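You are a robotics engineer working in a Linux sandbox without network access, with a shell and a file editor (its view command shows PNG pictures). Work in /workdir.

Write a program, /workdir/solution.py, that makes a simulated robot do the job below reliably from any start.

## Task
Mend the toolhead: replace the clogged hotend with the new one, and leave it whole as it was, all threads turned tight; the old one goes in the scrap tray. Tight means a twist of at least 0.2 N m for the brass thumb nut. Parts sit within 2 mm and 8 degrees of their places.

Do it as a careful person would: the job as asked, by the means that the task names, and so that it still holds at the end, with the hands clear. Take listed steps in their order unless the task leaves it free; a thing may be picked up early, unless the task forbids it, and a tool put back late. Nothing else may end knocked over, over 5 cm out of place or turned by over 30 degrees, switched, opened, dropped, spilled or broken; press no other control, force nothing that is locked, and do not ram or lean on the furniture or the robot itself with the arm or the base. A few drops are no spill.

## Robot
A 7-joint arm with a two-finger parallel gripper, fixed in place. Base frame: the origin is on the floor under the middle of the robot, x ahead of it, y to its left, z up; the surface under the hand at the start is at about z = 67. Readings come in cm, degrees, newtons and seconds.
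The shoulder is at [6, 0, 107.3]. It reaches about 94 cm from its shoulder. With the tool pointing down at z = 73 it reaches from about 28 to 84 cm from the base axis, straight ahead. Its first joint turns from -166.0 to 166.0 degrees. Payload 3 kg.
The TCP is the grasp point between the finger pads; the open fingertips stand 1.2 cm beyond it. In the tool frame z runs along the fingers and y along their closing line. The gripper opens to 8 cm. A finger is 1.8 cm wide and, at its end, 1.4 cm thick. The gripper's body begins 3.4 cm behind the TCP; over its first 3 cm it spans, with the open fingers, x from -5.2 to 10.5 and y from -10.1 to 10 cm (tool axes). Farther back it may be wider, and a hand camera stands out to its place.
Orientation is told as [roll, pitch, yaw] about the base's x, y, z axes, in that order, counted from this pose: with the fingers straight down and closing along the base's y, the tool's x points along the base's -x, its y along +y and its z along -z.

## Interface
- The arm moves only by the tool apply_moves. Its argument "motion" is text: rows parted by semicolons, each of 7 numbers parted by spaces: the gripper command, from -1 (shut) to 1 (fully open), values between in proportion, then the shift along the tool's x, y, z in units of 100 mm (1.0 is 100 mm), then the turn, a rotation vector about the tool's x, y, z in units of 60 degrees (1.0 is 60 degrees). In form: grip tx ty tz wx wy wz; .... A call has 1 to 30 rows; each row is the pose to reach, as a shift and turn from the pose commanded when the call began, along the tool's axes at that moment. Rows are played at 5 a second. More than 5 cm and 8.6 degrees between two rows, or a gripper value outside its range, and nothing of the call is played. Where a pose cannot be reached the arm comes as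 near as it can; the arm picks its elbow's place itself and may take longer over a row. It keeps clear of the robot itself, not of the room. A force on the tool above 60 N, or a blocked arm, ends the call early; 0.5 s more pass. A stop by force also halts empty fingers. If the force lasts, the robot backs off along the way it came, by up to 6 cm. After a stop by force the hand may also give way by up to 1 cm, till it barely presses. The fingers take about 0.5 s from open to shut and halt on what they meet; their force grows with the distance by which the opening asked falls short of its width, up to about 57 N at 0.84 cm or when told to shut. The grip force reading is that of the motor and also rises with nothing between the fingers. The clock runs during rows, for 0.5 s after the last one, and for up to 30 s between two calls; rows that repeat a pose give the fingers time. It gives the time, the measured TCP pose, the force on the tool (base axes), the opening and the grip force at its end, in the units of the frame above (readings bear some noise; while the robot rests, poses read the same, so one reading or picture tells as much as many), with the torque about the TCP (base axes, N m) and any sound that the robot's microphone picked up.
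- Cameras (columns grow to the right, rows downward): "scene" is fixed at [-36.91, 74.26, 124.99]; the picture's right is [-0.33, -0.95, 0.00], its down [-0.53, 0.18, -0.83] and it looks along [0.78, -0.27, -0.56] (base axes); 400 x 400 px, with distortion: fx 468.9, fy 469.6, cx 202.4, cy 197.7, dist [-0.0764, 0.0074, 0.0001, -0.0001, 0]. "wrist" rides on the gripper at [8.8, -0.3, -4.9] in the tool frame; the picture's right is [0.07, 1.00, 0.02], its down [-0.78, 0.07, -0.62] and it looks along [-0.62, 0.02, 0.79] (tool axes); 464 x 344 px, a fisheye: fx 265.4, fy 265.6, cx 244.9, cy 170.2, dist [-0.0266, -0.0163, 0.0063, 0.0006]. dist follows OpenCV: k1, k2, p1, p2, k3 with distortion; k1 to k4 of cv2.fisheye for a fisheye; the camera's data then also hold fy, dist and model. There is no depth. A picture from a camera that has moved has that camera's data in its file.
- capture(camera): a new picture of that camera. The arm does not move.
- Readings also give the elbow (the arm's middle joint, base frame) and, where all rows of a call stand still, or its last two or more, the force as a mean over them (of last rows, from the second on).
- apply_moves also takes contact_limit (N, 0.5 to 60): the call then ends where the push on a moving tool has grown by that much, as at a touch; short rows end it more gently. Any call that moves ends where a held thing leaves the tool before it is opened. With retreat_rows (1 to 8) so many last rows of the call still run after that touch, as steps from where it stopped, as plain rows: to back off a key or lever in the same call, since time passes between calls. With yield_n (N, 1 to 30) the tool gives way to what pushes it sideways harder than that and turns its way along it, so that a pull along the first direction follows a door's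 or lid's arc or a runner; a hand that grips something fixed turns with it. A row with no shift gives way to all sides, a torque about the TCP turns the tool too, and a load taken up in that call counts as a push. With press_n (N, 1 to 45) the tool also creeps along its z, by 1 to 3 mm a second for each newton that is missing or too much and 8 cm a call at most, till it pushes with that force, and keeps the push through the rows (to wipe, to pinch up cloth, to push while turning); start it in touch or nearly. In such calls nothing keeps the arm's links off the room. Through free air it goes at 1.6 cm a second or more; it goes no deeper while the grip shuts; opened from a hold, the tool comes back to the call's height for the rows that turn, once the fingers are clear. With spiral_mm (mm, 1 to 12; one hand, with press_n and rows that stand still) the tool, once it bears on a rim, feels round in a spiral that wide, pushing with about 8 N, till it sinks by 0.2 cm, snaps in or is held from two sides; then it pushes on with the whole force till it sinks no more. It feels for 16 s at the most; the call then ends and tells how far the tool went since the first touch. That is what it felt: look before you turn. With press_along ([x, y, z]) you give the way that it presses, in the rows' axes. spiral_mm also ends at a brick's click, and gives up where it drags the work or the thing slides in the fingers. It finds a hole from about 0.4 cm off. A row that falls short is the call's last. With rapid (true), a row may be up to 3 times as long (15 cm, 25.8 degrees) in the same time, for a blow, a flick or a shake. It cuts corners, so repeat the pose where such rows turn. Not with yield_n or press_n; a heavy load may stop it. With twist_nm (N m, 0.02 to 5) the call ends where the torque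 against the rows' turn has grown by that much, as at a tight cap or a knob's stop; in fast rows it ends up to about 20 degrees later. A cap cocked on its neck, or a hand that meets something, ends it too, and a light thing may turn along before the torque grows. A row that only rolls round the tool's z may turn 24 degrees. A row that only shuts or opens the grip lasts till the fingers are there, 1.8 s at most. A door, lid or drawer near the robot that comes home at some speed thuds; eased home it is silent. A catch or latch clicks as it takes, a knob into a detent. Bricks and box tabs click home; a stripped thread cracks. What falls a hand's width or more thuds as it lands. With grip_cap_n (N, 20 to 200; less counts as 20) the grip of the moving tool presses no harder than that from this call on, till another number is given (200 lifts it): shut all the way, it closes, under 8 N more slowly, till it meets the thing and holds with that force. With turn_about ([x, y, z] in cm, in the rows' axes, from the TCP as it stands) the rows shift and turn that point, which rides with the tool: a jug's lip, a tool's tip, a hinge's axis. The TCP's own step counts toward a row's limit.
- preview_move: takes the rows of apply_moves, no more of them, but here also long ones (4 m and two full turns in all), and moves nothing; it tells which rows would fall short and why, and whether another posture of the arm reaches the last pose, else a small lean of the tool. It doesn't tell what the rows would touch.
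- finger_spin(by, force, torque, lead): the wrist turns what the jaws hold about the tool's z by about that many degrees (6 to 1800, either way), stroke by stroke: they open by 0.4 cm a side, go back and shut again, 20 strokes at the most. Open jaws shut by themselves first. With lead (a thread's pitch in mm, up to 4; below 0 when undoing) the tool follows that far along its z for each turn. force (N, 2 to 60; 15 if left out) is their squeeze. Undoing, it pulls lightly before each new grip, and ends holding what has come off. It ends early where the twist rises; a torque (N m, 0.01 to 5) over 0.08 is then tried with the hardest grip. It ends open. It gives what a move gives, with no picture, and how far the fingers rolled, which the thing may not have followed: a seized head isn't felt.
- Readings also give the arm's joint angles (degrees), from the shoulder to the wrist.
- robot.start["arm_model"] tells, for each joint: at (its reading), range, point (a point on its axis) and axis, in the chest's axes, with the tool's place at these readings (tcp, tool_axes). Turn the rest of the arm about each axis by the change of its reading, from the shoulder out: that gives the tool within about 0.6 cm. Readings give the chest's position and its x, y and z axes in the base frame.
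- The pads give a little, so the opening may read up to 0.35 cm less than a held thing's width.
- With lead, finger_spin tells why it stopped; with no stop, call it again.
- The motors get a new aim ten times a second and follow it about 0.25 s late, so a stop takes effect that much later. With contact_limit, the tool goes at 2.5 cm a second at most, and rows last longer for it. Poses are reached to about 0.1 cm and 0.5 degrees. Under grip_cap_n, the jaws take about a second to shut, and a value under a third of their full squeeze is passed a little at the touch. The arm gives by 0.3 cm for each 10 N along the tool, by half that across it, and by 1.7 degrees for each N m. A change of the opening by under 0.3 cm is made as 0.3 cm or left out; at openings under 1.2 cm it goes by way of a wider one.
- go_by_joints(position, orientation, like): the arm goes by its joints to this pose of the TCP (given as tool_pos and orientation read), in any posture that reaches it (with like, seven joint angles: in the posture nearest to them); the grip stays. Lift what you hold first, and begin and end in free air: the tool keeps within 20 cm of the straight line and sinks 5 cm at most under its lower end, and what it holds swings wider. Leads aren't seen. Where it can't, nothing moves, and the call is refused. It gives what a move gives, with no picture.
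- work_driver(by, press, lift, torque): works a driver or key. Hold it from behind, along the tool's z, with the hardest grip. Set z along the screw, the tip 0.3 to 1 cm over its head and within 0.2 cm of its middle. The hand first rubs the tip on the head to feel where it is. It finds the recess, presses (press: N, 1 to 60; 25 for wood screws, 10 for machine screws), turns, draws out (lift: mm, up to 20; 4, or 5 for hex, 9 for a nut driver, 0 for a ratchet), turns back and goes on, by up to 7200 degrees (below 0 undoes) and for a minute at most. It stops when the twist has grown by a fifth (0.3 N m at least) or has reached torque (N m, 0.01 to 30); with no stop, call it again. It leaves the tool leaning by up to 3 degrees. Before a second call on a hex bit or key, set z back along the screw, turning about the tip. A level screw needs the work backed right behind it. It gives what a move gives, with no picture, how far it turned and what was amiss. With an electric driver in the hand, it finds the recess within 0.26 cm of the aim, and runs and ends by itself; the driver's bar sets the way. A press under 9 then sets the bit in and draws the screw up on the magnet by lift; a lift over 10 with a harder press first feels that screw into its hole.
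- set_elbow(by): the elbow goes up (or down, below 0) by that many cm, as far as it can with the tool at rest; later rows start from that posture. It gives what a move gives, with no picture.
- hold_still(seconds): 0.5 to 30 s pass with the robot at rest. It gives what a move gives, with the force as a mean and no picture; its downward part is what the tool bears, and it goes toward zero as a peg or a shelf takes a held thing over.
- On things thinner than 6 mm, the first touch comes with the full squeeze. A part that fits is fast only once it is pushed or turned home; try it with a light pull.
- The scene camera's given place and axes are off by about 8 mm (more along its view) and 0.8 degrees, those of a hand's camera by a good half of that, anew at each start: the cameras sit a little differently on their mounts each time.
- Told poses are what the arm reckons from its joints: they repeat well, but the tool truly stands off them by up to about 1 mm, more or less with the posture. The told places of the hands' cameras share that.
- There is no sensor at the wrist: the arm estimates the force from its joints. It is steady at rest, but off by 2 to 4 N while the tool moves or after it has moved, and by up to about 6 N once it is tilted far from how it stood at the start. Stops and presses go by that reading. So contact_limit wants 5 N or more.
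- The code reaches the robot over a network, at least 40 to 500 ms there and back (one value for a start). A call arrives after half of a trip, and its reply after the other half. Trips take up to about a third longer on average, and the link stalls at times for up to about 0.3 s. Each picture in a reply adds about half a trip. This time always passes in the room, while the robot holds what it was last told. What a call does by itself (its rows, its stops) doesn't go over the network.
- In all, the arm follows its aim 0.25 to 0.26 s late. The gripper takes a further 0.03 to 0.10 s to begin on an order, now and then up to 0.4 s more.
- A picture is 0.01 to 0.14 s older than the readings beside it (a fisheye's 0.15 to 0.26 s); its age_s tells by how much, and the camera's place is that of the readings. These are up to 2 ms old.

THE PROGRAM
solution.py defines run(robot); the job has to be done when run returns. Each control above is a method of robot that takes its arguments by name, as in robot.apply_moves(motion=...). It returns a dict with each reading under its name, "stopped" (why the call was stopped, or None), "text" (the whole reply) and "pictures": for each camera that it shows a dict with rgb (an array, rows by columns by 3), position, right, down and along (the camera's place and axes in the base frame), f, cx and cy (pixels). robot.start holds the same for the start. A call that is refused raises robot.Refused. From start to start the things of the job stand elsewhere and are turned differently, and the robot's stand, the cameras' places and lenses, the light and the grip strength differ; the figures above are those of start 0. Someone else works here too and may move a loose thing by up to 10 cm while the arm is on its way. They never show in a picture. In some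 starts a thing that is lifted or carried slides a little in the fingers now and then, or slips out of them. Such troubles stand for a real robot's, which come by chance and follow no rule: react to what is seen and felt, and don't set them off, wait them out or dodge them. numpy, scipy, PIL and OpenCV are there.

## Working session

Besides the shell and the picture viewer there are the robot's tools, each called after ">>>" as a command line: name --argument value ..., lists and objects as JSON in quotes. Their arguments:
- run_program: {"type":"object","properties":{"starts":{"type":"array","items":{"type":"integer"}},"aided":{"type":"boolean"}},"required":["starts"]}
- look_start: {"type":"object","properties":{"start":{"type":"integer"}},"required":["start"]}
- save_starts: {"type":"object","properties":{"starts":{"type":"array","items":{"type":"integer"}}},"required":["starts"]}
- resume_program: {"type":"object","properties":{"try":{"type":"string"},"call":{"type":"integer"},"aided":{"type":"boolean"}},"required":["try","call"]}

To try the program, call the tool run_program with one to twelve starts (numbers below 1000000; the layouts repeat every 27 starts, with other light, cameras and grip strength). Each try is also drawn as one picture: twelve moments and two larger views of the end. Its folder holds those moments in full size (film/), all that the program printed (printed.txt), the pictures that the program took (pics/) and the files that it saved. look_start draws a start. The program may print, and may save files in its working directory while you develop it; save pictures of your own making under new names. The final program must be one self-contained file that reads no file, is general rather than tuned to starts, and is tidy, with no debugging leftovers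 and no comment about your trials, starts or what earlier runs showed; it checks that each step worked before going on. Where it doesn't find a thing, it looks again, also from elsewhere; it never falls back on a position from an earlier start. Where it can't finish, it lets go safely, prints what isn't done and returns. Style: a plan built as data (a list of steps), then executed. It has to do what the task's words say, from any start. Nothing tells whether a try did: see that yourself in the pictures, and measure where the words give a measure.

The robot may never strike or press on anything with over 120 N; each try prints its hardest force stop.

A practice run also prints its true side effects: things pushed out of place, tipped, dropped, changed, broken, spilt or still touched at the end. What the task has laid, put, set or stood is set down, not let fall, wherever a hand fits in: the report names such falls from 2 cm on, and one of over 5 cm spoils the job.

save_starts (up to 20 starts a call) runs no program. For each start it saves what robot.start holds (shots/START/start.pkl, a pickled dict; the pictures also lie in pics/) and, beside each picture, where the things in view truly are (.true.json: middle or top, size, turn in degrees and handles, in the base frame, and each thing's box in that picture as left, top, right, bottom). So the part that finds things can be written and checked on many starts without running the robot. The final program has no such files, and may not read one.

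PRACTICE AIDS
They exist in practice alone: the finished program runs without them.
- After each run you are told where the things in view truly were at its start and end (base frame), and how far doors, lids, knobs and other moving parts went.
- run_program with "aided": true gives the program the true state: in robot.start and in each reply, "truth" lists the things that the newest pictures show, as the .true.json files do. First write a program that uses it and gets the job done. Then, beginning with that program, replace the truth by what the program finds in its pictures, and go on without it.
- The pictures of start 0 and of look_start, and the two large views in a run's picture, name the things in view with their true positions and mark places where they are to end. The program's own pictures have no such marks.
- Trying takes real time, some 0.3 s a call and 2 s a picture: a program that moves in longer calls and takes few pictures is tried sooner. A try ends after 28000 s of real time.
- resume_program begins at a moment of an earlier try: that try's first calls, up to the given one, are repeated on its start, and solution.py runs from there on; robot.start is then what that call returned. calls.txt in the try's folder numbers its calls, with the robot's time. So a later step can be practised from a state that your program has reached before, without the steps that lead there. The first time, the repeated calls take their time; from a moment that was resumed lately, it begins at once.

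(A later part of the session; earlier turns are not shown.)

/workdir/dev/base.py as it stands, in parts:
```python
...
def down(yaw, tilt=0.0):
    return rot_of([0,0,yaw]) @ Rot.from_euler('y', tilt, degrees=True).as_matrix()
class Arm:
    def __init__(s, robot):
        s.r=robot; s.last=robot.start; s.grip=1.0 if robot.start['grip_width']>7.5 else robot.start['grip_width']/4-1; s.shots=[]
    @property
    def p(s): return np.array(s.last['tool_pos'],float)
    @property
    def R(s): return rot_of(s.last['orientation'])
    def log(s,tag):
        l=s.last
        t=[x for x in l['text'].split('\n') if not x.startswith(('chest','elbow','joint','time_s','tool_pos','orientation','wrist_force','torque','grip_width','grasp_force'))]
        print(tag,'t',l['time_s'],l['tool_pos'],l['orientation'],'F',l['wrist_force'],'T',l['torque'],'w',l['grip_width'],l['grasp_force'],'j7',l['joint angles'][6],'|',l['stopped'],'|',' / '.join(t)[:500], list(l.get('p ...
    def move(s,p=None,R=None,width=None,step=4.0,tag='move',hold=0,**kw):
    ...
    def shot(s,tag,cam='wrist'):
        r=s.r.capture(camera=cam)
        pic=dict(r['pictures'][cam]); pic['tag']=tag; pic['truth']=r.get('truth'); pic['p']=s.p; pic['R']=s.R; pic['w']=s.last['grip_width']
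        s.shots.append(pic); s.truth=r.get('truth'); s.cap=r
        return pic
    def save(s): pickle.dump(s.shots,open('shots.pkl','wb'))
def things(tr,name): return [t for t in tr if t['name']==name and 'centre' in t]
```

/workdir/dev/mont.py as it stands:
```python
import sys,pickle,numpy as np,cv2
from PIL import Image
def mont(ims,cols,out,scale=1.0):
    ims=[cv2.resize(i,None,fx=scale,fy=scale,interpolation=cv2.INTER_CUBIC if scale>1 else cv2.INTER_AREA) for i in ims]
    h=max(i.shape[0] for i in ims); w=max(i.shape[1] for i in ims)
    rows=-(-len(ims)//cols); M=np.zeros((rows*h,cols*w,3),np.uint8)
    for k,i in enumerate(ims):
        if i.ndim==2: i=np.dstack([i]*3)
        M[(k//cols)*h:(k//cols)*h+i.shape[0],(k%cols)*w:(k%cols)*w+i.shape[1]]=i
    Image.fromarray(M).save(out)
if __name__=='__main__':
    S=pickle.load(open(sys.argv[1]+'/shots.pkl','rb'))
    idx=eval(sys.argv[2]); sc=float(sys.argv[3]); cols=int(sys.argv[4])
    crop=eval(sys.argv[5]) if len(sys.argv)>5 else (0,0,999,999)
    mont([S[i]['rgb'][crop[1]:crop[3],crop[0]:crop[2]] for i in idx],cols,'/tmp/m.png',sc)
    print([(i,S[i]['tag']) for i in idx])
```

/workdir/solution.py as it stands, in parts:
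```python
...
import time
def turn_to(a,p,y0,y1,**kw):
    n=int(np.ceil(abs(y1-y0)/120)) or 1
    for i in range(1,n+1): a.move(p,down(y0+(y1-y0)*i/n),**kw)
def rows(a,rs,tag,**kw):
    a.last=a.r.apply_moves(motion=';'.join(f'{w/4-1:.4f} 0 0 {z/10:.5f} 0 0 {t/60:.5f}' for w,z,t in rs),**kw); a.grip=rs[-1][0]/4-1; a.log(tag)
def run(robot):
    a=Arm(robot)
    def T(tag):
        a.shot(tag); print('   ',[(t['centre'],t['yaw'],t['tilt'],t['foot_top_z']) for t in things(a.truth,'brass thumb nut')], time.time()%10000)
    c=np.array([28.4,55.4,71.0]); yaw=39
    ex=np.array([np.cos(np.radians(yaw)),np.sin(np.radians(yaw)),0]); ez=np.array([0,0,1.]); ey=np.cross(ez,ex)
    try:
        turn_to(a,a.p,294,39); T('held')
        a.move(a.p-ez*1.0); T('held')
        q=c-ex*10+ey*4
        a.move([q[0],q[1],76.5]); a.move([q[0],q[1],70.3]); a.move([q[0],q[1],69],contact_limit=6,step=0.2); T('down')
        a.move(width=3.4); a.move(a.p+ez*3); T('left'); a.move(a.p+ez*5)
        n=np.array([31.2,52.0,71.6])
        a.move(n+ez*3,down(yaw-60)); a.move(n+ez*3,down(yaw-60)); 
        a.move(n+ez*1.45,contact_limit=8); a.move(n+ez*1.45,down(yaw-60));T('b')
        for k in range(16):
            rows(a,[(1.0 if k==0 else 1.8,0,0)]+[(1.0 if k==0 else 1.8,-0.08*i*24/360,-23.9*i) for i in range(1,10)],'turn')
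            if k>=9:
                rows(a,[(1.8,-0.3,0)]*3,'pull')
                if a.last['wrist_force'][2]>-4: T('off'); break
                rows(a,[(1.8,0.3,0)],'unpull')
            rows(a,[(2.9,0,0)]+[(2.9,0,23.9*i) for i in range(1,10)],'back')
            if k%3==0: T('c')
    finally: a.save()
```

```bash
cd /workdir; cut -c1-200 runs/006_start0/printed.txt
```

```text
move t 252.0 [25.72, 58.84, 77.38] [-0.2, 0.0, -151.1] F [-0.9, 1.6, -1.5] T [-0.23, -0.01, -0.11] w 2.04 0.0 j7 -109.8 | None |  []
move t 254.8 [25.87, 58.79, 77.65] [-0.1, 0.3, 124.0] F [-2.4, 0.7, 1.7] T [0.08, -0.16, -0.1] w 2.04 0.1 j7 -34.0 | None |  []
move t 257.6 [25.8, 58.85, 77.43] [0.2, 0.1, 39.0] F [-0.5, 1.2, -0.7] T [0.0, -0.18, 0.06] w 2.04 0.2 j7 38.9 | None |  []
    [([25.7, 58.7, 72.1], 99.0, 0, [71.3, 73.0]), ([31.2, 52.0, 71.6], -38.0, 0, [70.8, 72.5])] 3890.799596786499
move t 258.5 [25.79, 58.83, 76.4] [0.1, 0.1, 39.2] F [0.9, 0.1, -0.7] T [0.07, 0.08, 0.12] w 2.04 0.1 j7 38.9 | None |  []
    [([25.7, 58.7, 72.1], 99.0, 0, [71.3, 73.0]), ([31.2, 52.0, 71.6], -38.0, 0, [70.8, 72.5])] 3891.7548825740814
move t 259.9 [18.12, 52.27, 76.53] [0.2, -0.1, 39.2] F [0.4, 0.0, -1.5] T [0.13, 0.2, 0.06] w 2.04 0.0 j7 46.1 | None |  []
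move t 260.9 [18.06, 52.21, 70.32] [0.2, 0.2, 39.2] F [-0.2, 0.1, 0.4] T [0.03, -0.16, -0.02] w 2.04 0.1 j7 47.4 | None |  []
move t 262.8 [18.05, 52.23, 68.97] [0.2, 0.1, 39.2] F [0.6, 1.6, -0.6] T [-0.08, 0.14, -0.07] w 2.04 0.0 j7 47.6 | None |  []
    [([25.7, 58.7, 72.1], 99.0, 0, [71.3, 73.0]), ([31.2, 52.0, 71.6], -38.0, 0, [70.8, 72.5])] 3894.500814437866
move t 264.0 [18.06, 52.23, 68.98] [0.2, 0.1, 39.2] F [0.7, 1.7, -0.4] T [-0.11, 0.14, -0.07] w 3.43 0.1 j7 47.6 | None | mean force: [0.67, 1.65, -0.54] []
move t 264.9 [18.09, 52.14, 71.96] [0.2, 0.1, 39.2] F [0.9, -0.6, -0.4] T [-0.01, 0.1, -0.07] w 3.43 0.1 j7 47.0 | None |  []
    [([25.7, 58.7, 72.1], 99.0, 0, [71.3, 73.0]), ([31.2, 52.0, 71.6], -38.0, 0, [70.8, 72.5])] 3896.0590586662292
move t 266.0 [18.05, 52.17, 77.01] [0.2, 0.1, 39.2] F [0.7, 0.3, -0.7] T [-0.05, 0.18, 0.0] w 3.43 0.1 j7 45.8 | None |  []
move t 268.2 [31.23, 51.97, 74.53] [-0.1, 0.1, -21.1] F [0.7, 0.3, 0.9] T [0.18, 0.11, 0.01] w 3.43 0.0 j7 81.7 | None |  []
move t 269.0 [31.26, 52.05, 74.62] [0.0, 0.0, -20.9] F [1.1, -0.2, 0.7] T [0.15, -0.04, 0.01] w 3.43 0.1 j7 81.6 | None |  []
move t 270.2 [31.18, 51.95, 73.09] [0.0, 0.0, -20.9] F [0.1, -0.3, 0.0] T [0.18, 0.12, -0.06] w 3.43 0.1 j7 81.5 | None |  []
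move t 271.1 [31.21, 52.04, 72.98] [0.0, 0.0, -20.9] F [-0.2, 0.7, 0.7] T [0.06, 0.16, 0.01] w 3.43 0.1 j7 81.5 | None |  []
    [([25.7, 58.7, 72.1], 99.0, 0, [71.3, 73.0]), ([31.2, 52.0, 71.6], -38.0, 0, [70.8, 72.5])] 3899.5806114673615
turn t 274.0 [31.26, 52.05, 73.05] [0.0, 0.4, -165.8] F [2.2, -2.5, 0.9] T [0.08, 0.05, 0.03] w 2.02 55.8 j7 -96.9 | None |  []
back t 276.9 [31.15, 52.01, 73.09] [0.3, -0.3, -21.3] F [-0.6, 0.3, -2.2] T [-0.02, 0.05, 0.01] w 2.93 0.1 j7 82.9 | None |  []
    [([25.7, 58.7, 72.1], 99.0, 0, [71.3, 73.0]), ([31.2, 52.0, 71.7], 178.0, 0, [70.9, 72.5])] 3905.8816108703613
turn t 279.6 [31.27, 52.07, 73.18] [0.0, 0.3, -165.1] F [1.8, -1.8, -1.5] T [0.02, 0.0, -0.12] w 2.06 16.5 j7 -97.5 | None |  []
back t 282.4 [31.19, 52.09, 73.16] [0.2, 0.0, -21.6] F [-0.5, -1.8, 0.4] T [0.09, 0.04, 0.0] w 2.88 0.1 j7 83.5 | None |  []
turn t 285.0 [31.29, 52.06, 73.2] [-0.1, 0.1, -165.6] F [3.1, -1.7, -0.7] T [-0.01, 0.06, 0.02] w 2.06 17.1 j7 -97.0 | None |  []
back t 287.8 [31.26, 52.05, 73.2] [0.3, 0.1, -21.2] F [-1.3, 0.6, -0.6] T [-0.12, -0.04, -0.06] w 2.88 0.0 j7 83.3 | None |  []
turn t 290.6 [31.28, 52.06, 73.24] [-0.1, 0.3, -165.6] F [2.8, -0.7, -2.5] T [-0.17, -0.1, -0.04] w 2.06 17.1 j7 -96.8 | None |  []
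back t 293.4 [31.22, 52.03, 73.24] [0.3, -0.3, -21.4] F [-0.3, 1.2, -1.2] T [0.07, 0.02, 0.04] w 2.88 0.1 j7 84.2 | None |  []
    [([25.7, 58.7, 72.1], 99.0, 0, [71.3, 73.0]), ([31.2, 52.0, 71.8], 90.0, 0, [71.0, 72.7])] 3921.3516340255737
turn t 296.3 [31.29, 52.05, 73.32] [-0.1, 0.2, -165.7] F [2.7, -0.1, -0.3] T [-0.29, 0.08, -0.04] w 2.06 17.3 j7 -96.7 | None |  []
back t 298.9 [31.21, 52.06, 73.28] [0.3, 0.1, -21.5] F [1.0, 0.1, -1.5] T [0.17, 0.35, 0.03] w 2.88 0.0 j7 84.0 | None |  []
turn t 301.8 [31.3, 52.07, 73.32] [0.0, 0.4, -165.9] F [3.3, 0.4, -0.7] T [0.09, 0.06, -0.06] w 2.06 16.9 j7 -96.2 | None |  []
back t 305.0 [31.24, 52.01, 73.31] [0.2, -0.1, -21.8] F [0.2, -2.0, 0.2] T [0.2, 0.14, -0.02] w 2.88 0.1 j7 84.6 | None |  []
turn t 307.8 [31.29, 52.06, 73.36] [0.1, 0.5, -165.7] F [4.0, -2.9, -0.1] T [0.3, 0.34, 0.04] w 2.06 17.1 j7 -96.2 | None |  []
back t 310.6 [31.15, 52.04, 73.38] [0.3, 0.0, -21.4] F [0.2, 0.0, -1.1] T [0.04, 0.12, -0.02] w 2.88 0.0 j7 84.5 | None |  []
    [([25.7, 58.7, 72.1], 99.0, 0, [71.3, 73.0]), ([31.2, 52.0, 72.0], 1.0, 0, [71.2, 72.8])] 3936.4583089351654
turn t 313.6 [31.27, 52.05, 73.44] [0.0, 0.2, -165.7] F [2.1, -0.4, -2.1] T [-0.14, 0.07, -0.22] w 2.06 16.7 j7 -96.6 | None |  []
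back t 316.4 [31.26, 52.04, 73.46] [0.2, -0.1, -21.5] F [0.5, -0.1, 1.6] T [0.1, 0.02, -0.1] w 2.88 0.1 j7 84.6 | None |  []
turn t 319.2 [31.28, 52.06, 73.51] [0.1, 0.4, -165.5] F [3.0, -2.7, -2.0] T [0.14, 0.08, 0.08] w 2.06 17.4 j7 -96.5 | None |  []
back t 322.0 [31.23, 52.08, 73.5] [0.2, 0.0, -21.2] F [-0.4, 0.6, 0.1] T [0.06, 0.05, 0.15] w 2.88 0.1 j7 84.5 | None |  []
turn t 324.8 [31.27, 52.08, 73.55] [-0.1, 0.4, -165.5] F [3.0, -0.1, -0.2] T [0.22, 0.19, 0.04] w 2.06 17.1 j7 -96.5 | None |  []
pull t 325.9 [31.14, 52.09, 73.78] [-0.1, 0.2, -166.0] F [1.0, -0.6, -0.9] T [0.23, 0.13, -0.08] w 2.06 16.6 j7 -96.3 | None | mean force: [1.33, -0.23, -0.73] []
    [([25.7, 58.7, 72.1], 99.0, 0, [71.3, 73.0]), ([31.1, 52.0, 72.4], -90.0, 0, [71.6, 73.2])] 3950.543165206909
```

```bash
cd /workdir && tail -2 runs/006_start0/calls.txt; python3 - <<'E'
s=open('/workdir/dev/base.py').read()
s=s.replace("s.shots=[]","s.shots=[]\n        if robot.start['grasp_force']>5: s.grip-=0.25/4")
s=s.replace("class Arm:","LOG=open('log.txt','w')\ndef print(*a): LOG.write(' '.join(str(x) for x in a)+'\\n'); LOG.flush()\nclass Arm:")
s=s.replace(", list(l.get('pictures',{})))",")")
s+='''
def turn_to(a,p,y0,y1,**kw):
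    n=int(np.ceil(abs(y1-y0)/120)) or 1
    for i in range(1,n+1): a.move(p,down(y0+(y1-y0)*i/n),**kw)
def rows(a,rs,tag,**kw):
    a.last=a.r.apply_moves(motion=';'.join(f'{w/4-1:.4f} 0 0 {z/10:.5f} 0 0 {t/60:.5f}' for w,z,t in rs),**kw); a.grip=rs[-1][0]/4-1; a.log(tag)
'''
open('/workdir/dev/base.py','w').write(s)
E
cat dev/base.py > solution.py; cat >> solution.py <<'E'
def run(robot):
    a=Arm(robot)
    def T(tag):
        a.shot(tag); print('   ',[(t['name'][:3],t['centre'],t['yaw'],t['tilt']) for n in ('brass thumb nut','fan shroud','clogged hotend') for t in things(a.truth,n)])
    c=np.array([28.43,55.37,71.0]); yaw=39
    ex=np.array([np.cos(np.radians(yaw)),np.sin(np.radians(yaw)),0]); ez=np.array([0,0,1.]); ey=np.cross(ez,ex)
    Z=lambda q,z: np.array([q[0],q[1],z])
    try:
        a.move(a.p+ez*2)
        turn_to(a,a.p,194,39); T('held')
        q=c-ex*9-ey*7
        a.move(Z(q,76)); a.move(Z(q,70.3)); a.move(Z(q,69),contact_limit=6,step=0.2); T('down')
        a.move(width=3.4); a.move(a.p+ez*3); T('left'); a.move(a.p+ez*5)
        n=np.array([25.7,58.7,72.1])
        a.move(n+ez*4); a.move(n+ez*1.4); a.move(n+ez*1.4); a.move(width=1.8); a.move(n+ez*4,contact_limit=10)
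        q=c-ex*9-ey*12
        a.move(Z(q,76)); a.move(Z(q,70.3)); a.move(Z(q,69),contact_limit=6,step=0.2)
        a.move(width=3.4); a.move(a.p+ez*7)
        a.move(c+ez*5,width=4.4); a.move(c+ez*4+ex*4); T('holes')
        a.move(c+ez*3); a.move(Z(c,72.1),contact_limit=8); a.move(Z(c,72.1),down(yaw)); a.move(width=2.9); T('gripped')
        a.move(Z(c,74),contact_limit=10); T('lifted'); a.move(Z(c,76))
        q=c-ex*10+ey*3
        a.move(Z(q,76)); a.move(Z(q,70.3)); a.move(Z(q,68),contact_limit=6,step=0.2); T('sdown')
        a.move(width=4.4); a.move(a.p+ez*7,width=6)
        a.move(c+ez*3+ex*6,width=8); T('open top')
        a.move(c+ez*2+ex*2); T('open')
        a.move(c+ez*3,down(yaw+90)); a.move(c+ez*2+ey*2,down(yaw+90));T('side')
        a.move(c+ez*3,down(yaw))
    finally: a.save()
E
```

```text
65 325.9 s apply_moves
66 326.0 s capture
```

>>> resume_program --try "006_start0" --call 65 --aided true

```text
start 0: the program ran to its end; ended at 378 s after 47 calls; force stops 1, the hardest at 86 N; side effects: ph nut0 on the floor; picture: runs/007_start0/film.png
truly, at the start (base frame, cm): new hotend middle [43.4, 47.6, 68.0], turned 121.0 degrees; fan shroud middle [28.4, 55.4, 71.0], turned -51.0 degrees; brass thumb nut middle [25.7, 58.7, 71.6], turned -51.0 degrees; brass thumb nut middle [31.2, 52.0, 71.6], turned -38.0 degrees; clogged hotend middle [28.4, 55.3, 69.2], turned -51.0 degrees; scrap tray top [18.1, 67.2, 67.4], turned -33.0 degrees; scrap tray middle [18.1, 67.2, 68.4], turned -33.0 degrees
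truly, at the end (base frame, cm): new hotend middle [43.4, 47.6, 68.0], turned 121.0 degrees; fan shroud middle [28.4, 55.4, 71.0], turned -51.0 degrees; brass thumb nut middle [25.9, 44.2, 67.9], turned 115.0 degrees; clogged hotend middle [28.4, 55.3, 69.2], turned -51.0 degrees; scrap tray top [18.1, 67.2, 67.4], turned -33.0 degrees; scrap tray middle [18.1, 67.2, 68.4], turned -33.0 degrees; toolhead leaflet middle [50.5, 68.0, 80.1], turned -54.0 degrees; levelling wheel middle [11.5, 76.5, 67.9], turned -19.0 degrees; linear bearing middle [0.9, 70.8, 68.1], turned -6.0 degrees; levelling wheel middle [15.5, 85.7, 67.9], turned -97.0 degrees; linear bearing middle [1.4, 75.0, 68.1], turned -6.0 degrees; levelling wheel middle [3.4, 80.8, 67.9], turned -27.0 degrees; bearing rest middle [-2.5, 73.3, 67.4], turned -6.0 degrees; levelling wheel middle [12.6, 93.4, 67.9], turned -74.0 degrees
```

```bash
cd /workdir; grep -v "None |  *$" runs/007_start0/log.txt | cut -c1-220; python3 dev/mont.py runs/007_start0 "[0,2,3,4,5,7,8,9]" 1.5 2 "(0,0,464,300)"
```

```text
    [('bra', [25.7, 58.7, 72.1], 99.0, 0), ('bra', [31.2, 52.0, 74.3], 115.0, 1), ('fan', [28.4, 55.4, 71.0], -51.0, 0), ('clo', [28.4, 55.3, 69.2], -51.0, 0)]
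move t 336.9 [25.88, 44.26, 69.37] [-0.1, 0.2, 39.0] F [-0.4, 0.3, -0.4] T [-0.2, 0.03, -0.11] w 2.04 16.7 j7 44.1 | stopped in row 7: the force on the tool changed by as much as was asked; the commanded pose now lies on
    [('bra', [25.7, 58.7, 72.1], 99.0, 0), ('bra', [25.9, 44.2, 67.9], 115.0, 0), ('fan', [28.4, 55.4, 71.0], -51.0, 0), ('clo', [28.4, 55.3, 69.2], -51.0, 0)]
move t 338.0 [25.88, 44.25, 69.37] [-0.1, 0.2, 39.0] F [-0.5, -0.2, -0.7] T [-0.09, 0.02, -0.19] w 3.46 0.1 j7 44.1 | None | mean force: [-0.45, -0.12, -0.65]
    [('bra', [25.7, 58.7, 72.1], 99.0, 0), ('bra', [25.9, 44.2, 67.9], 115.0, 0), ('fan', [28.4, 55.4, 71.0], -51.0, 0), ('clo', [28.4, 55.3, 69.2], -51.0, 0)]
move t 343.9 [25.64, 58.74, 73.48] [0.0, 0.2, 39.1] F [-1.1, 1.0, -2.5] T [0.19, 0.37, 0.0] w 2.11 16.9 j7 43.9 | None | mean force: [-0.41, 1.55, -2.56]
move t 345.0 [25.65, 58.75, 73.68] [0.3, 0.2, 39.1] F [-0.6, 4.3, 0.2] T [0.08, 0.15, -0.12] w 2.04 16.5 j7 43.6 | stopped in row 1: the force on the tool changed by as much as was asked; the commanded pose now lies on t
move t 346.0 [27.27, 50.11, 74.66] [0.2, -0.2, 38.9] F [1.8, 0.6, -0.3] T [-0.12, 0.39, -0.15] w 1.75 0.2 j7 41.4 | stopped in row 3: the held thing left the tool; the commanded pose is now the measured one | stopped in 
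move t 350.3 [29.08, 40.35, 68.98] [0.2, -0.2, 38.9] F [-1.6, -1.2, -1.2] T [0.14, -0.1, -0.13] w 3.36 0.2 j7 39.6 | None | mean force: [-1.34, -1.29, -1.03]
    [('bra', [25.7, 58.7, 72.1], 88.0, 0), ('bra', [25.9, 44.2, 67.9], 115.0, 0), ('fan', [28.4, 55.4, 71.0], -51.0, 0), ('clo', [28.4, 55.3, 69.2], -51.0, 0)]
move t 355.9 [28.45, 55.4, 74.24] [0.6, -0.4, 38.8] F [0.3, 0.9, 0.4] T [-0.17, 0.2, -0.08] w 4.34 0.1 j7 40.9 | stopped in row 1: the force on the tool changed by as much as was asked; the commanded pose now lies on the
move t 357.6 [28.15, 55.94, 74.16] [2.1, -0.3, 40.1] F [-11.0, -6.2, 41.9] T [0.84, 0.84, 0.48] w 2.9 1.6 j7 39.0 | None | mean force: [-9.05, -8.34, 42.22]
    [('bra', [25.7, 58.7, 72.1], 83.0, 0), ('bra', [25.9, 44.2, 67.9], 115.0, 0), ('fan', [28.4, 55.4, 71.0], -51.0, 0), ('clo', [28.4, 55.3, 69.2], -51.0, 0)]
move t 358.9 [28.4, 55.88, 74.14] [2.8, -0.7, 40.0] F [2.8, -2.8, 2.4] T [0.27, 0.09, 0.06] w 2.86 0.0 j7 38.5 | stopped in row 1: the force on the tool changed by as much as was asked; the commanded pose now lies on the
    [('bra', [25.7, 58.7, 72.1], 83.0, 0), ('bra', [25.9, 44.2, 67.9], 115.0, 0), ('fan', [28.4, 55.4, 71.0], -51.0, 0), ('clo', [28.4, 55.3, 69.2], -51.0, 0)]
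move t 365.2 [18.77, 51.44, 68.44] [2.4, -0.6, 40.1] F [0.3, 0.2, -0.8] T [0.2, 0.12, -0.16] w 2.88 0.1 j7 50.3 | stopped in row 12: the force on the tool changed by as much as was asked; the commanded pose now lies on t
    [('bra', [25.7, 58.7, 72.1], 83.0, 0), ('bra', [25.9, 44.2, 67.9], 115.0, 0), ('fan', [28.4, 55.4, 71.0], -51.0, 0), ('clo', [28.4, 55.3, 69.2], -51.0, 0)]
move t 366.4 [18.76, 51.44, 68.47] [2.4, -0.6, 40.1] F [-0.8, 1.0, 0.1] T [0.04, -0.04, 0.07] w 4.37 0.1 j7 50.4 | None | mean force: [-0.38, 0.66, -0.09]
    [('bra', [25.7, 58.7, 72.1], 83.0, 0), ('fan', [28.4, 55.4, 71.0], -51.0, 0), ('clo', [28.4, 55.3, 69.2], -51.0, 0)]
    [('bra', [25.7, 58.7, 72.1], 83.0, 0), ('bra', [25.9, 44.2, 67.9], 115.0, 0), ('fan', [28.4, 55.4, 71.0], -51.0, 0), ('clo', [28.4, 55.3, 69.2], -51.0, 0)]
move t 372.0 [31.12, 57.8, 73.35] [0.7, -3.0, 59.5] F [3.8, 3.9, -2.9] T [0.09, -0.04, -0.3] w 7.97 0.1 j7 22.0 | stopped in row 5: the force on the tool passed its limit at 86 N (the readings are from after the stop); t
move t 374.4 [27.1, 56.91, 73.01] [0.3, -0.2, 129.9] F [2.3, 1.4, -1.5] T [0.13, 0.3, 0.05] w 7.97 0.1 j7 -35.2 | None | heard: thud, thud / stops so far: 1, the hardest at 86 N
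    [('bra', [-27.0, 24.0, 7.6], -147.0, 104), ('bra', [25.9, 44.2, 67.9], 115.0, 0), ('fan', [28.4, 55.4, 71.0], -51.0, 0), ('clo', [28.4, 55.3, 69.2], -51.0, 0)]
move t 377.5 [28.44, 55.35, 74.01] [0.0, -0.2, 38.7] F [0.7, -0.6, -1.9] T [0.14, 0.02, 0.03] w 7.97 0.0 j7 41.0 | None | heard: thud / stops so far: 1, the hardest at 86 N
[(0, 'held'), (2, 'left'), (3, 'holes'), (4, 'gripped'), (5, 'lifted'), (7, 'open top'), (8, 'open'), (9, 'side')]
```

View /tmp/m.png

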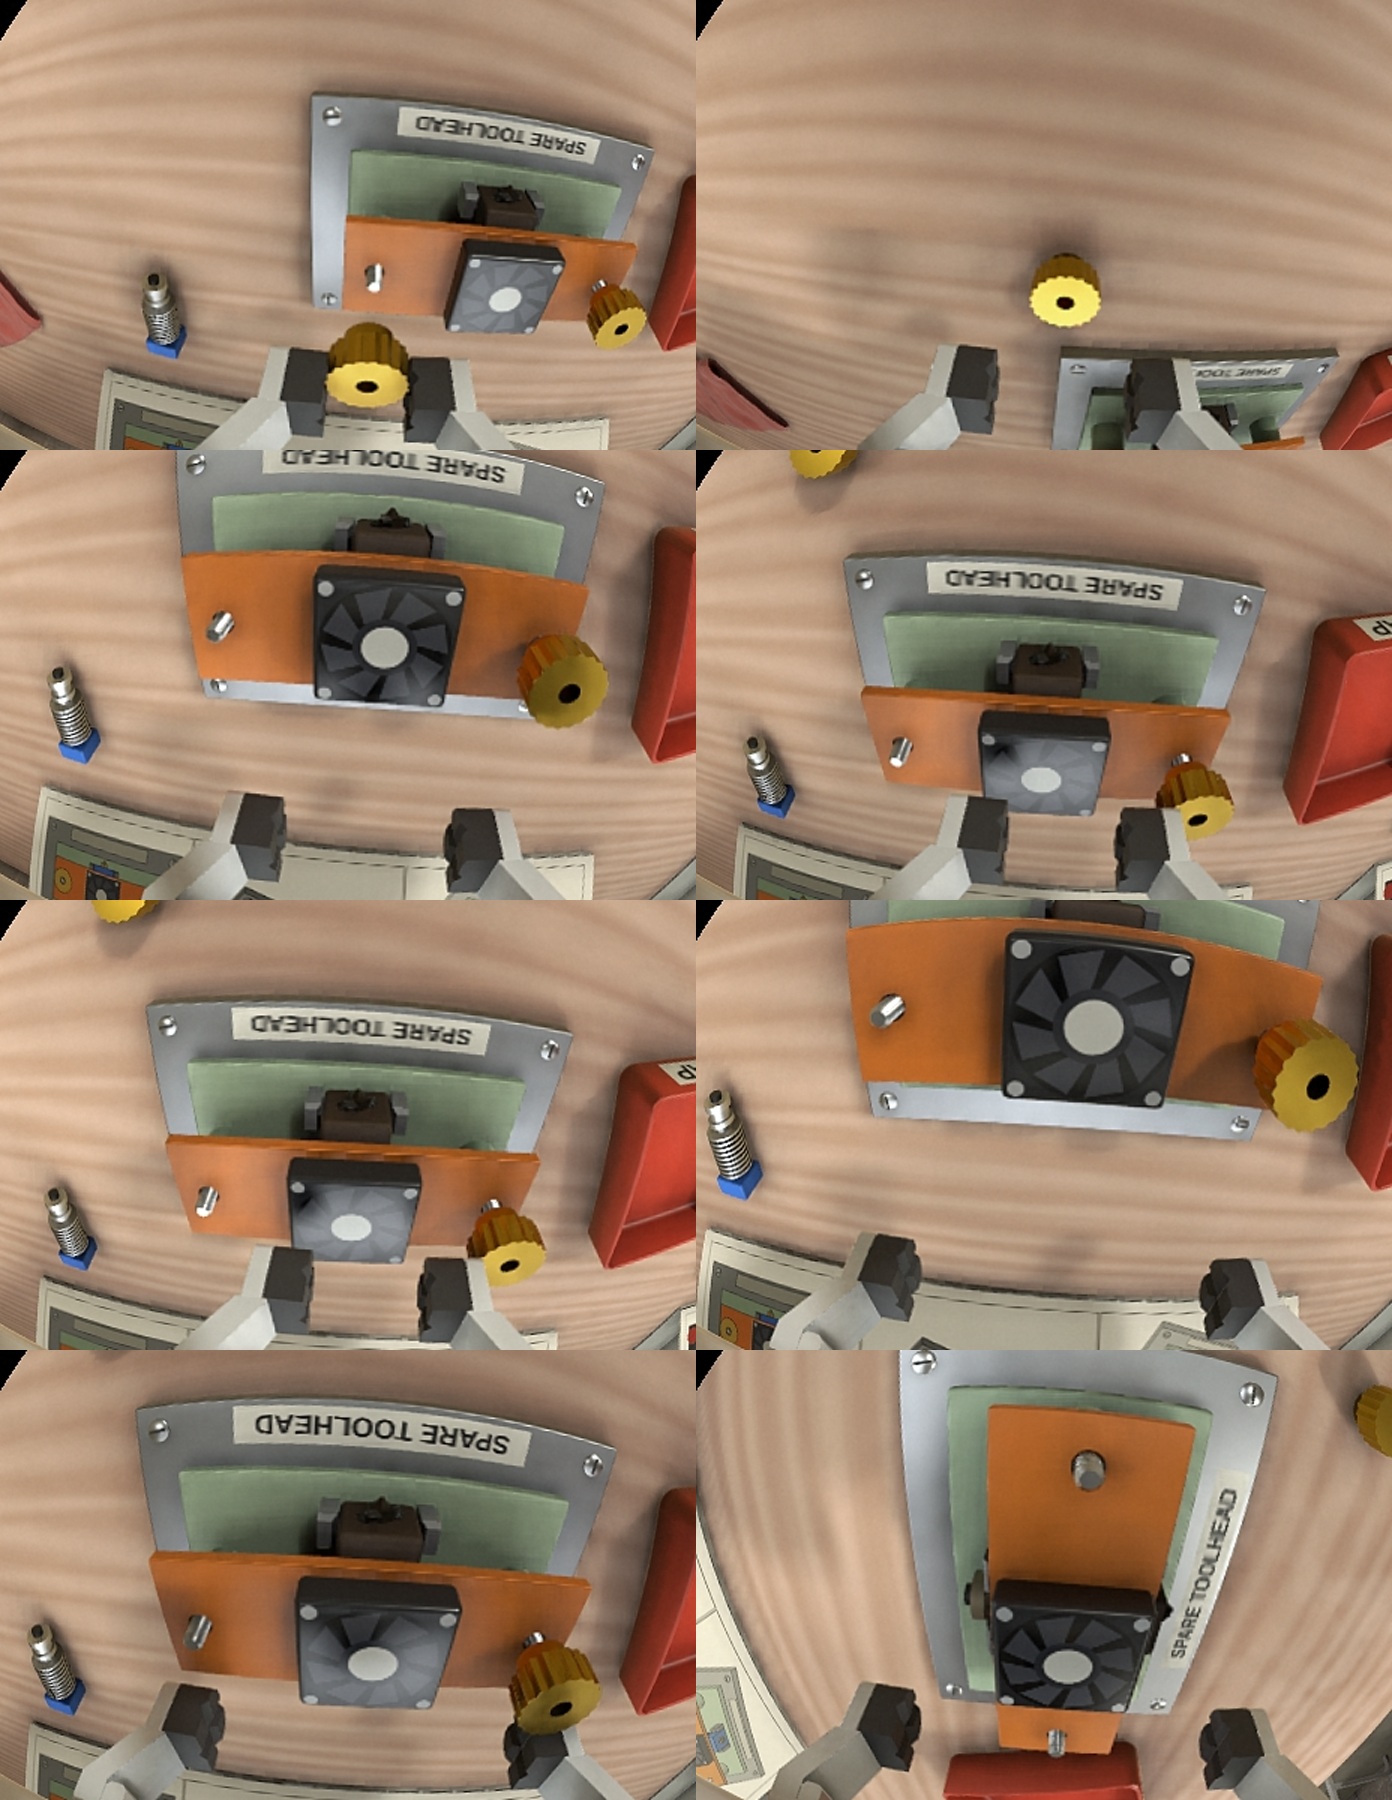

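```bash
cd /workdir && grep -n "343.9" runs/007_start0/calls.txt; grep "336.9\|346.0" runs/007_start0/log.txt | cut -c130-700; cat dev/base.py > solution.py; cat >> solution.py <<'E'
def run(robot):
    a=Arm(robot)
    def T(tag):
        a.shot(tag); print('   ',tag,[(t['name'][:3],t['centre'],t['yaw'],t['tilt']) for n in ('fan shroud','clogged hotend') for t in things(a.truth,n)])
    c=np.array([28.43,55.37,71.0]); yaw=39
    ex=np.array([np.cos(np.radians(yaw)),np.sin(np.radians(yaw)),0]); ez=np.array([0,0,1.]); ey=np.cross(ez,ex)
    Z=lambda q,z: np.array([q[0],q[1],z])
    try:
        n=np.array([25.7,58.7,72.1])
        a.move(width=3.4); a.move(Z(a.p,77))
        a.move(n+ez*4,down(yaw-60)); a.move(n+ez*1.4); a.move(n+ez*1.4); a.move(width=1.8)
        rows(a,[(1.8,-0.08*i*24/360,-23.9*i) for i in range(1,10)],'turn')
        assert not a.move(n+ez*4,contact_limit=10)['stopped']
        turn_to(a,a.p,194,39)
        q=c-ex*9-ey*12
        a.move(Z(q,76)); a.move(Z(q,70.3)); a.move(Z(q,69),contact_limit=6,step=0.2)
        a.move(width=3.4); a.move(a.p+ez*7)
        a.move(c+ez*5,width=4.4)
        a.move(c+ez*3); a.move(Z(c,72.1),contact_limit=8); a.move(Z(c,72.1),down(yaw)); a.move(width=2.9); T('gripped')
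        assert not a.move(Z(c,74),contact_limit=10)['stopped']; T('lifted'); a.move(Z(c,76))
        q=c-ex*10+ey*3
        a.move(Z(q,76)); a.move(Z(q,70.3)); a.move(Z(q,68),contact_limit=6,step=0.2)
        a.move(width=4.4); a.move(a.p+ez*2);a.move(a.p+ex*3+ez*2); T('sdown'); a.move(a.p+ez*5,width=6)
        a.move(c+ez*3+ex*6,width=8); T('open top')
        a.move(c+ez*2+ex*2); T('open')
        a.move(c+ez*3,down(yaw+90)); a.move(c+ez*2+ey*2,down(yaw+90));T('side')
        a.move(c+ez*3,down(yaw))
        hc=np.array([43.4,47.6,68.0]); 
        a.move(hc+ez*7,down(31)); a.move(hc+ez*1+ex*3,down(31));T('new')
        a.move(hc+ez*4); a.move(hc+ez*4,down(121)); a.move(hc+ez*1,down(121)); T('new')
        a.move(hc+ez*4); a.move(hc+ez*4,down(211)); a.move(hc+ez*1,down(211)); T('new')
        a.move(hc+ez*7); turn_to(a,a.p,211,39)
    finally: a.save()
E
```

```text
81:81 343.9 s apply_moves
ow 7: the force on the tool changed by as much as was asked; the commanded pose now lies on the row's line, as far along as the tool got | stopped in row 7: the force on the tool changed by as much as was asked; the commanded pose now lies on the row's line, as far along as the tool got
w 3: the held thing left the tool; the commanded pose is now the measured one | stopped in row 3: the held thing left the tool; the commanded pose is now the measured one
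```

>>> resume_program --try "007_start0" --call 77 --aided true

```text
start 0: the program crashed; ended at 349 s after 8 calls; force stops 0; side effects: ph nut0 is still touched; picture: runs/008_start0/film.png
truly, at the start (base frame, cm): new hotend middle [43.4, 47.6, 68.0], turned 121.0 degrees; fan shroud middle [28.4, 55.4, 71.0], turned -51.0 degrees; brass thumb nut middle [25.7, 58.7, 71.6], turned -51.0 degrees; brass thumb nut middle [31.2, 52.0, 71.6], turned -38.0 degrees; clogged hotend middle [28.4, 55.3, 69.2], turned -51.0 degrees; scrap tray top [18.1, 67.2, 67.4], turned -33.0 degrees; scrap tray middle [18.1, 67.2, 68.4], turned -33.0 degrees
truly, at the end (base frame, cm): fan shroud middle [28.4, 55.4, 71.0], turned -51.0 degrees; brass thumb nut middle [25.7, 58.7, 72.1], turned 98.0 degrees; brass thumb nut middle [25.9, 44.2, 67.9], turned 115.0 degrees; clogged hotend middle [28.4, 55.3, 69.2], turned -51.0 degrees; scrap tray top [18.1, 67.2, 67.4], turned -33.0 degrees; scrap tray middle [18.1, 67.2, 68.4], turned -33.0 degrees; levelling wheel middle [11.5, 76.5, 67.9], turned -19.0 degrees; toolhead leaflet middle [50.5, 68.0, 80.1], turned -54.0 degrees; linear bearing middle [0.9, 70.8, 68.1], turned -6.0 degrees; levelling wheel middle [15.5, 85.7, 67.9], turned -97.0 degrees; linear bearing middle [1.4, 75.0, 68.1], turned -6.0 degrees; levelling wheel middle [3.4, 80.8, 67.9], turned -27.0 degrees; bearing rest middle [-2.5, 73.3, 67.4], turned -6.0 degrees; linear bearing middle [-6.4, 71.6, 68.1], turned -6.0 degrees; linear bearing middle [-5.9, 75.8, 68.1], turned -6.0 degrees
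Traceback (most recent call last):
  File "solution.py", line 61, in run
    assert not a.move(n+ez*4,contact_limit=10)['stopped']
           ^^^^^^^^^^^^^^^^^^^^^^^^^^^^^^^^^^^^^^^^^^^^^^
AssertionError
```

```bash
cd /workdir; grep -v "None |  *$" runs/008_start0/log.txt | cut -c1-170; python3 dev/mont.py runs/008_start0 "range(1,9)" 2 2 "(70,20,420,290)"
```

```text
move t 340.3 [25.91, 44.21, 77.23] [0.0, 0.2, 39.1] F [0.4, 0.3, -0.8] T [-0.09, 0.19, -0.06] w 3.36 0.0 j7 40.1 | None | mean force: [0.26, 0.4, -0.92]
move t 345.9 [25.74, 58.79, 73.41] [0.0, 0.0, -21.3] F [1.8, 2.2, -1.6] T [0.07, 0.16, 0.1] w 2.11 19.4 j7 94.2 | None | mean force: [1.56, 1.29, -1.49]
move t 349.4 [25.64, 58.77, 73.64] [-0.2, 0.3, -165.7] F [-1.8, -1.0, 0.5] T [0.13, -0.06, 0.05] w 2.06 18.0 j7 -91.6 | stopped in row 1: the force on the tool changed byTraceback (most recent call last):
  File "/workdir/dev/mont.py", line 15, in <module>
    mont([S[i]['rgb'][crop[1]:crop[3],crop[0]:crop[2]] for i in idx],cols,'/tmp/m.png',sc)
          ~^^^
IndexError: list index out of range
```

View /tmp/m.png

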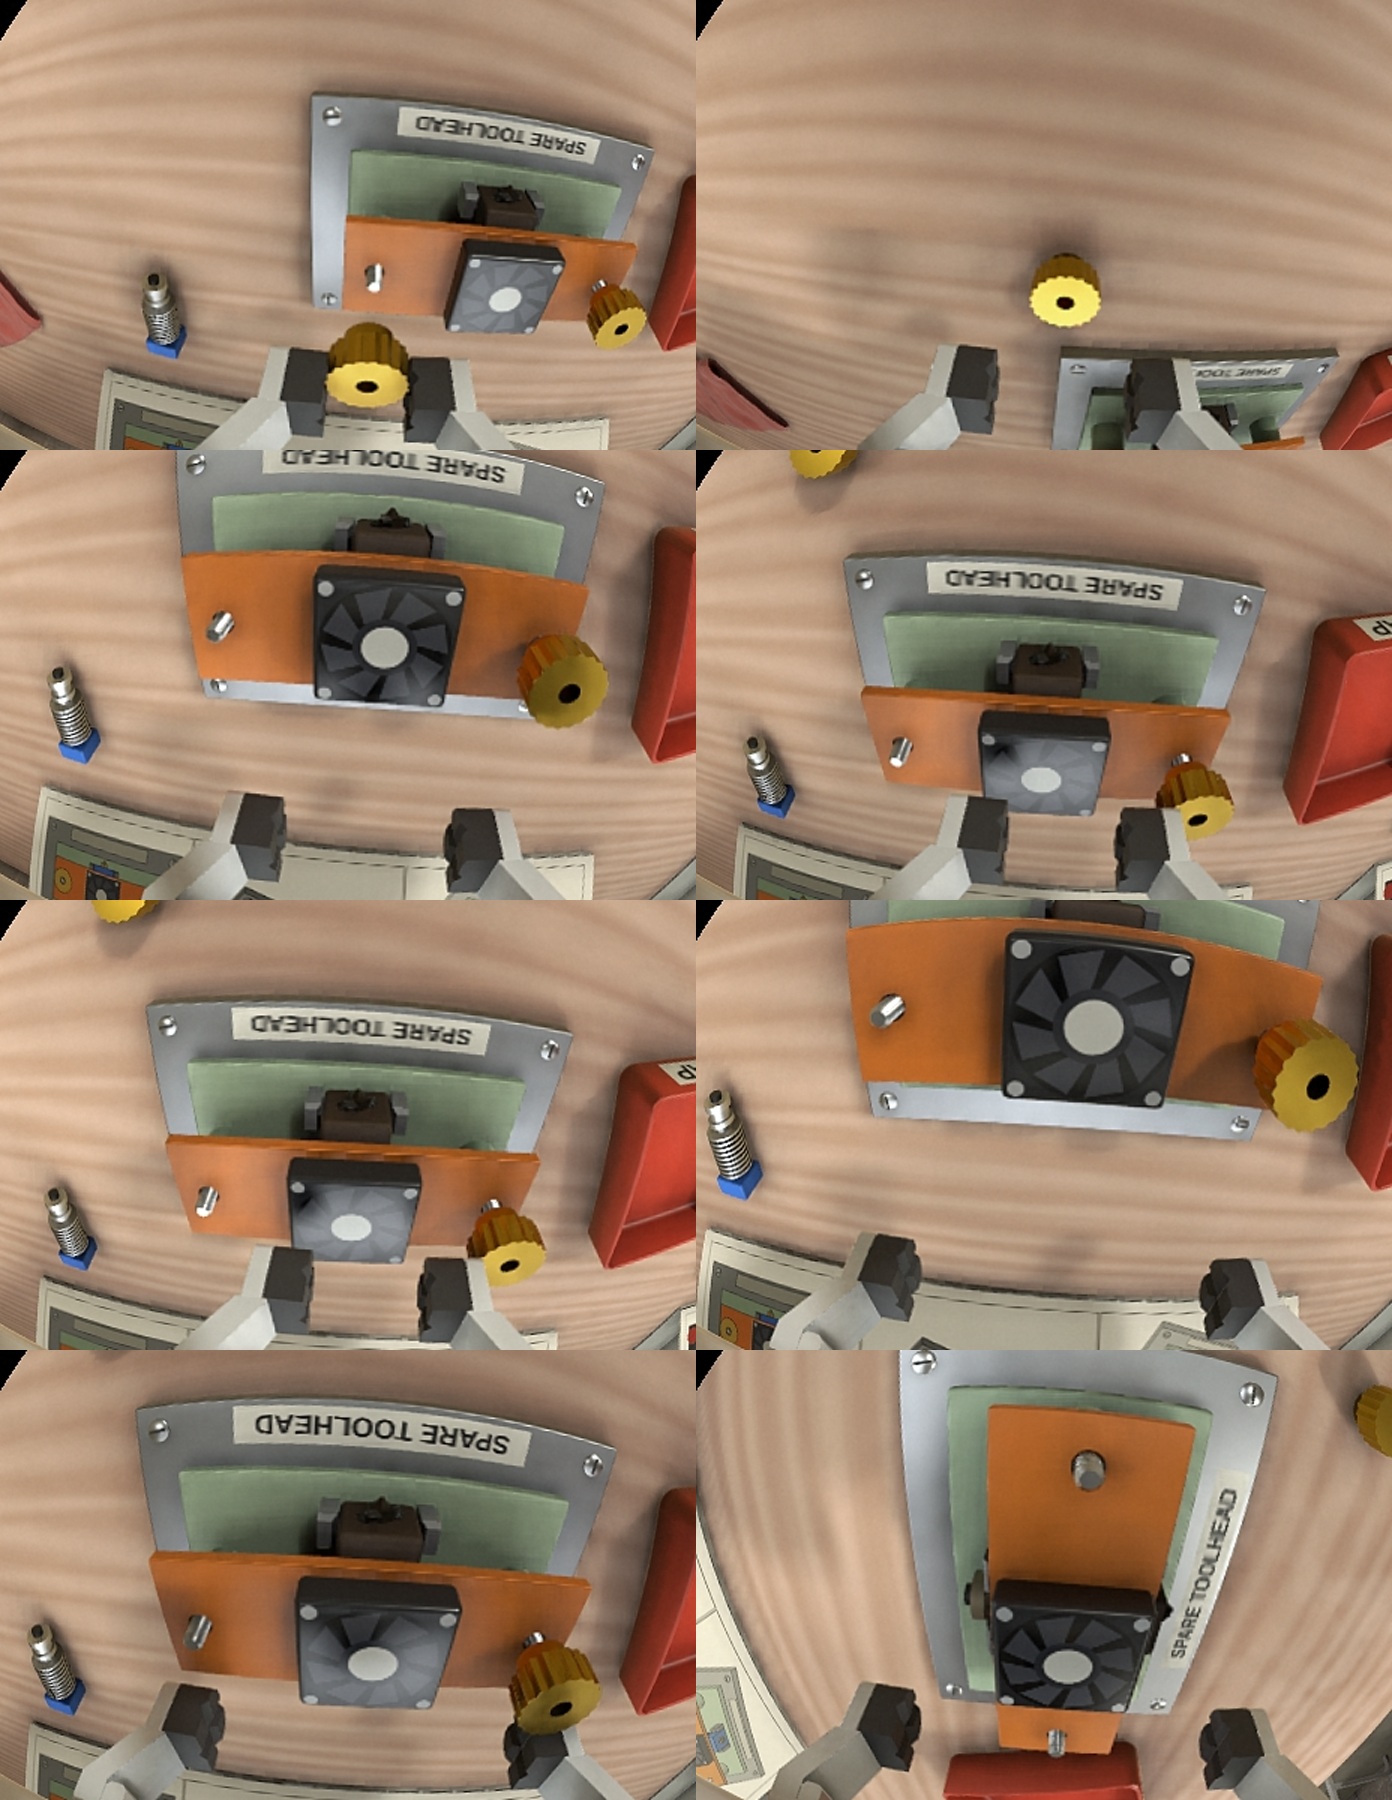

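```bash
cd /workdir && rm /tmp/m.png; cut -c1-150 runs/008_start0/log.txt | tail -4; tail -2 runs/008_start0/calls.txt; cp solution.py dev/exp_shroud.py; cat dev/base.py > solution.py; cat >> solution.py <<'E'
def run(robot):
    a=Arm(robot)
    def T(tag):
        a.shot(tag); print('   ',tag,[(t['name'][:3],t['centre'],t['yaw'],t['tilt']) for n in ('brass thumb nut',) for t in things(a.truth,n)][:1])
    try:
        T('0')
        rows(a,[(1.8,0,10*i) for i in range(1,7)],'cw60'); T('')
        rows(a,[(1.8,0,-10*i) for i in range(1,5)],'ccw40'); T('')
        for k in range(3):
            rows(a,[(1.8,0,-10*i) for i in range(1,4)],'ccw30'); T('')
        rows(a,[(1.8,-0.15,0)]*3,'pull'); T('')
        rows(a,[(1.8,0,-10*i) for i in range(1,4)],'ccw30'); T('')
        rows(a,[(1.8,-0.15,0)]*3,'pull'); T('')
    finally: a.save()
E
```

```text
move t 344.9 [25.72, 58.74, 73.39] [-0.1, 0.0, -21.3] F [1.0, -0.1, -1.5] T [0.12, 0.2, 0.07] w 3.36 0.0 j7 94.2 | None | 
move t 345.9 [25.74, 58.79, 73.41] [0.0, 0.0, -21.3] F [1.8, 2.2, -1.6] T [0.07, 0.16, 0.1] w 2.11 19.4 j7 94.2 | None | mean force: [1.56, 1.29, -1.4
turn t 348.2 [25.67, 58.78, 73.49] [-0.2, 0.3, -165.9] F [0.2, 3.1, -1.2] T [0.15, 0.12, -0.22] w 2.11 19.5 j7 -91.3 | None | 
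move t 349.4 [25.64, 58.77, 73.64] [-0.2, 0.3, -165.7] F [-1.8, -1.0, 0.5] T [0.13, -0.06, 0.05] w 2.06 18.0 j7 -91.6 | stopped in row 1: the force on
84 348.2 s apply_moves
85 349.4 s apply_moves
```

>>> resume_program --try "008_start0" --call 84 --aided true

```text
start 0: the program ran to its end; ended at 360 s after 17 calls; force stops 0; side effects: ph nut0 is still touched; picture: runs/009_start0/film.png
truly, at the start (base frame, cm): new hotend middle [43.4, 47.6, 68.0], turned 121.0 degrees; fan shroud middle [28.4, 55.4, 71.0], turned -51.0 degrees; brass thumb nut middle [25.7, 58.7, 71.6], turned -51.0 degrees; brass thumb nut middle [31.2, 52.0, 71.6], turned -38.0 degrees; clogged hotend middle [28.4, 55.3, 69.2], turned -51.0 degrees; scrap tray top [18.1, 67.2, 67.4], turned -33.0 degrees; scrap tray middle [18.1, 67.2, 68.4], turned -33.0 degrees
truly, at the end (base frame, cm): new hotend middle [43.4, 47.6, 68.0], turned 121.0 degrees; fan shroud middle [28.4, 55.4, 71.0], turned -51.0 degrees; brass thumb nut middle [25.7, 58.7, 72.4], turned -159.0 degrees; brass thumb nut middle [25.9, 44.2, 67.9], turned 115.0 degrees; clogged hotend middle [28.4, 55.3, 69.2], turned -51.0 degrees; scrap tray top [18.1, 67.2, 67.4], turned -33.0 degrees; scrap tray middle [18.1, 67.2, 68.4], turned -33.0 degrees; levelling wheel middle [11.5, 76.5, 67.9], turned -19.0 degrees; toolhead leaflet middle [50.5, 68.0, 80.1], turned -54.0 degrees; linear bearing middle [0.9, 70.8, 68.1], turned -6.0 degrees; levelling wheel middle [15.5, 85.7, 67.9], turned -97.0 degrees; linear bearing middle [1.4, 75.0, 68.1], turned -6.0 degrees; levelling wheel middle [3.4, 80.8, 67.9], turned -27.0 degrees; bearing rest middle [-2.5, 73.3, 67.4], turned -6.0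 degrees
```

```bash
cd /workdir; cat runs/009_start0/log.txt | cut -c1-170
```

```text
    0 [('bra', [25.7, 58.7, 72.1], 101.0, 0)]
cw60 t 350.2 [25.72, 58.81, 73.5] [-0.1, -0.1, 134.5] F [1.0, 6.1, -1.5] T [-0.14, 0.03, 0.13] w 2.11 19.3 j7 -37.8 | None | 
     [('bra', [25.7, 58.7, 72.1], 41.0, 0)]
ccw40 t 351.7 [25.71, 58.78, 73.51] [-0.2, 0.0, 174.1] F [1.7, 4.3, -0.1] T [0.01, 0.22, 0.01] w 2.11 19.3 j7 -73.0 | None | 
     [('bra', [25.7, 58.7, 72.1], 81.0, 0)]
ccw30 t 353.1 [25.74, 58.73, 73.52] [-0.2, 0.1, -156.0] F [-1.6, 0.6, 0.6] T [0.24, -0.01, -0.15] w 2.11 19.4 j7 -100.6 | None | 
     [('bra', [25.7, 58.7, 72.2], 111.0, 0)]
ccw30 t 354.4 [25.75, 58.72, 73.51] [-0.1, 0.1, -126.0] F [0.0, 0.1, -0.8] T [0.22, 0.11, 0.12] w 2.11 18.9 j7 -128.8 | None | 
     [('bra', [25.7, 58.7, 72.1], 141.0, 0)]
ccw30 t 355.8 [25.72, 58.7, 73.5] [0.0, 0.1, -96.0] F [0.8, 1.3, -1.6] T [-0.13, 0.2, -0.19] w 2.11 19.6 j7 -157.2 | None | 
     [('bra', [25.7, 58.7, 72.1], 171.0, 0)]
pull t 357.1 [25.74, 58.7, 73.59] [0.0, 0.1, -96.2] F [0.7, 1.9, -1.2] T [0.04, 0.14, -0.07] w 2.11 19.2 j7 -157.1 | None | mean force: [0.79, 1.65, -1.29]
     [('bra', [25.7, 58.7, 72.2], 171.0, 0)]
ccw30 t 358.4 [25.74, 58.72, 73.58] [0.1, 0.2, -65.8] F [-0.4, 0.4, -1.8] T [0.07, 0.02, -0.09] w 2.11 18.7 j7 -186.0 | None | 
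     [('bra', [25.7, 58.7, 72.2], -159.0, 0)]
pull t 359.8 [25.73, 58.71, 73.76] [0.1, 0.2, -66.0] F [0.2, 0.0, -2.2] T [0.11, 0.07, -0.1] w 2.11 19.2 j7 -185.9 | None | mean force: [0.29, 0.31, -2.1]
     [('bra', [25.7, 58.7, 72.4], -159.0, 0)]
```

```bash
cd /workdir && tail -2 runs/009_start0/calls.txt; python3 - <<'E'
s=open('/workdir/dev/exp_shroud.py').read()
i=s.index("        a.move(width=3.4); a.move(Z(a.p,77))"); j=s.index("        assert not a.move(n+ez*4")
s=s[:i]+s[j:]
s=s.replace("turn_to(a,a.p,194,39)","turn_to(a,a.p,294,39)")
open('/workdir/solution.py','w').write(s)
E
```

```text
100 359.8 s apply_moves
101 359.9 s capture
```

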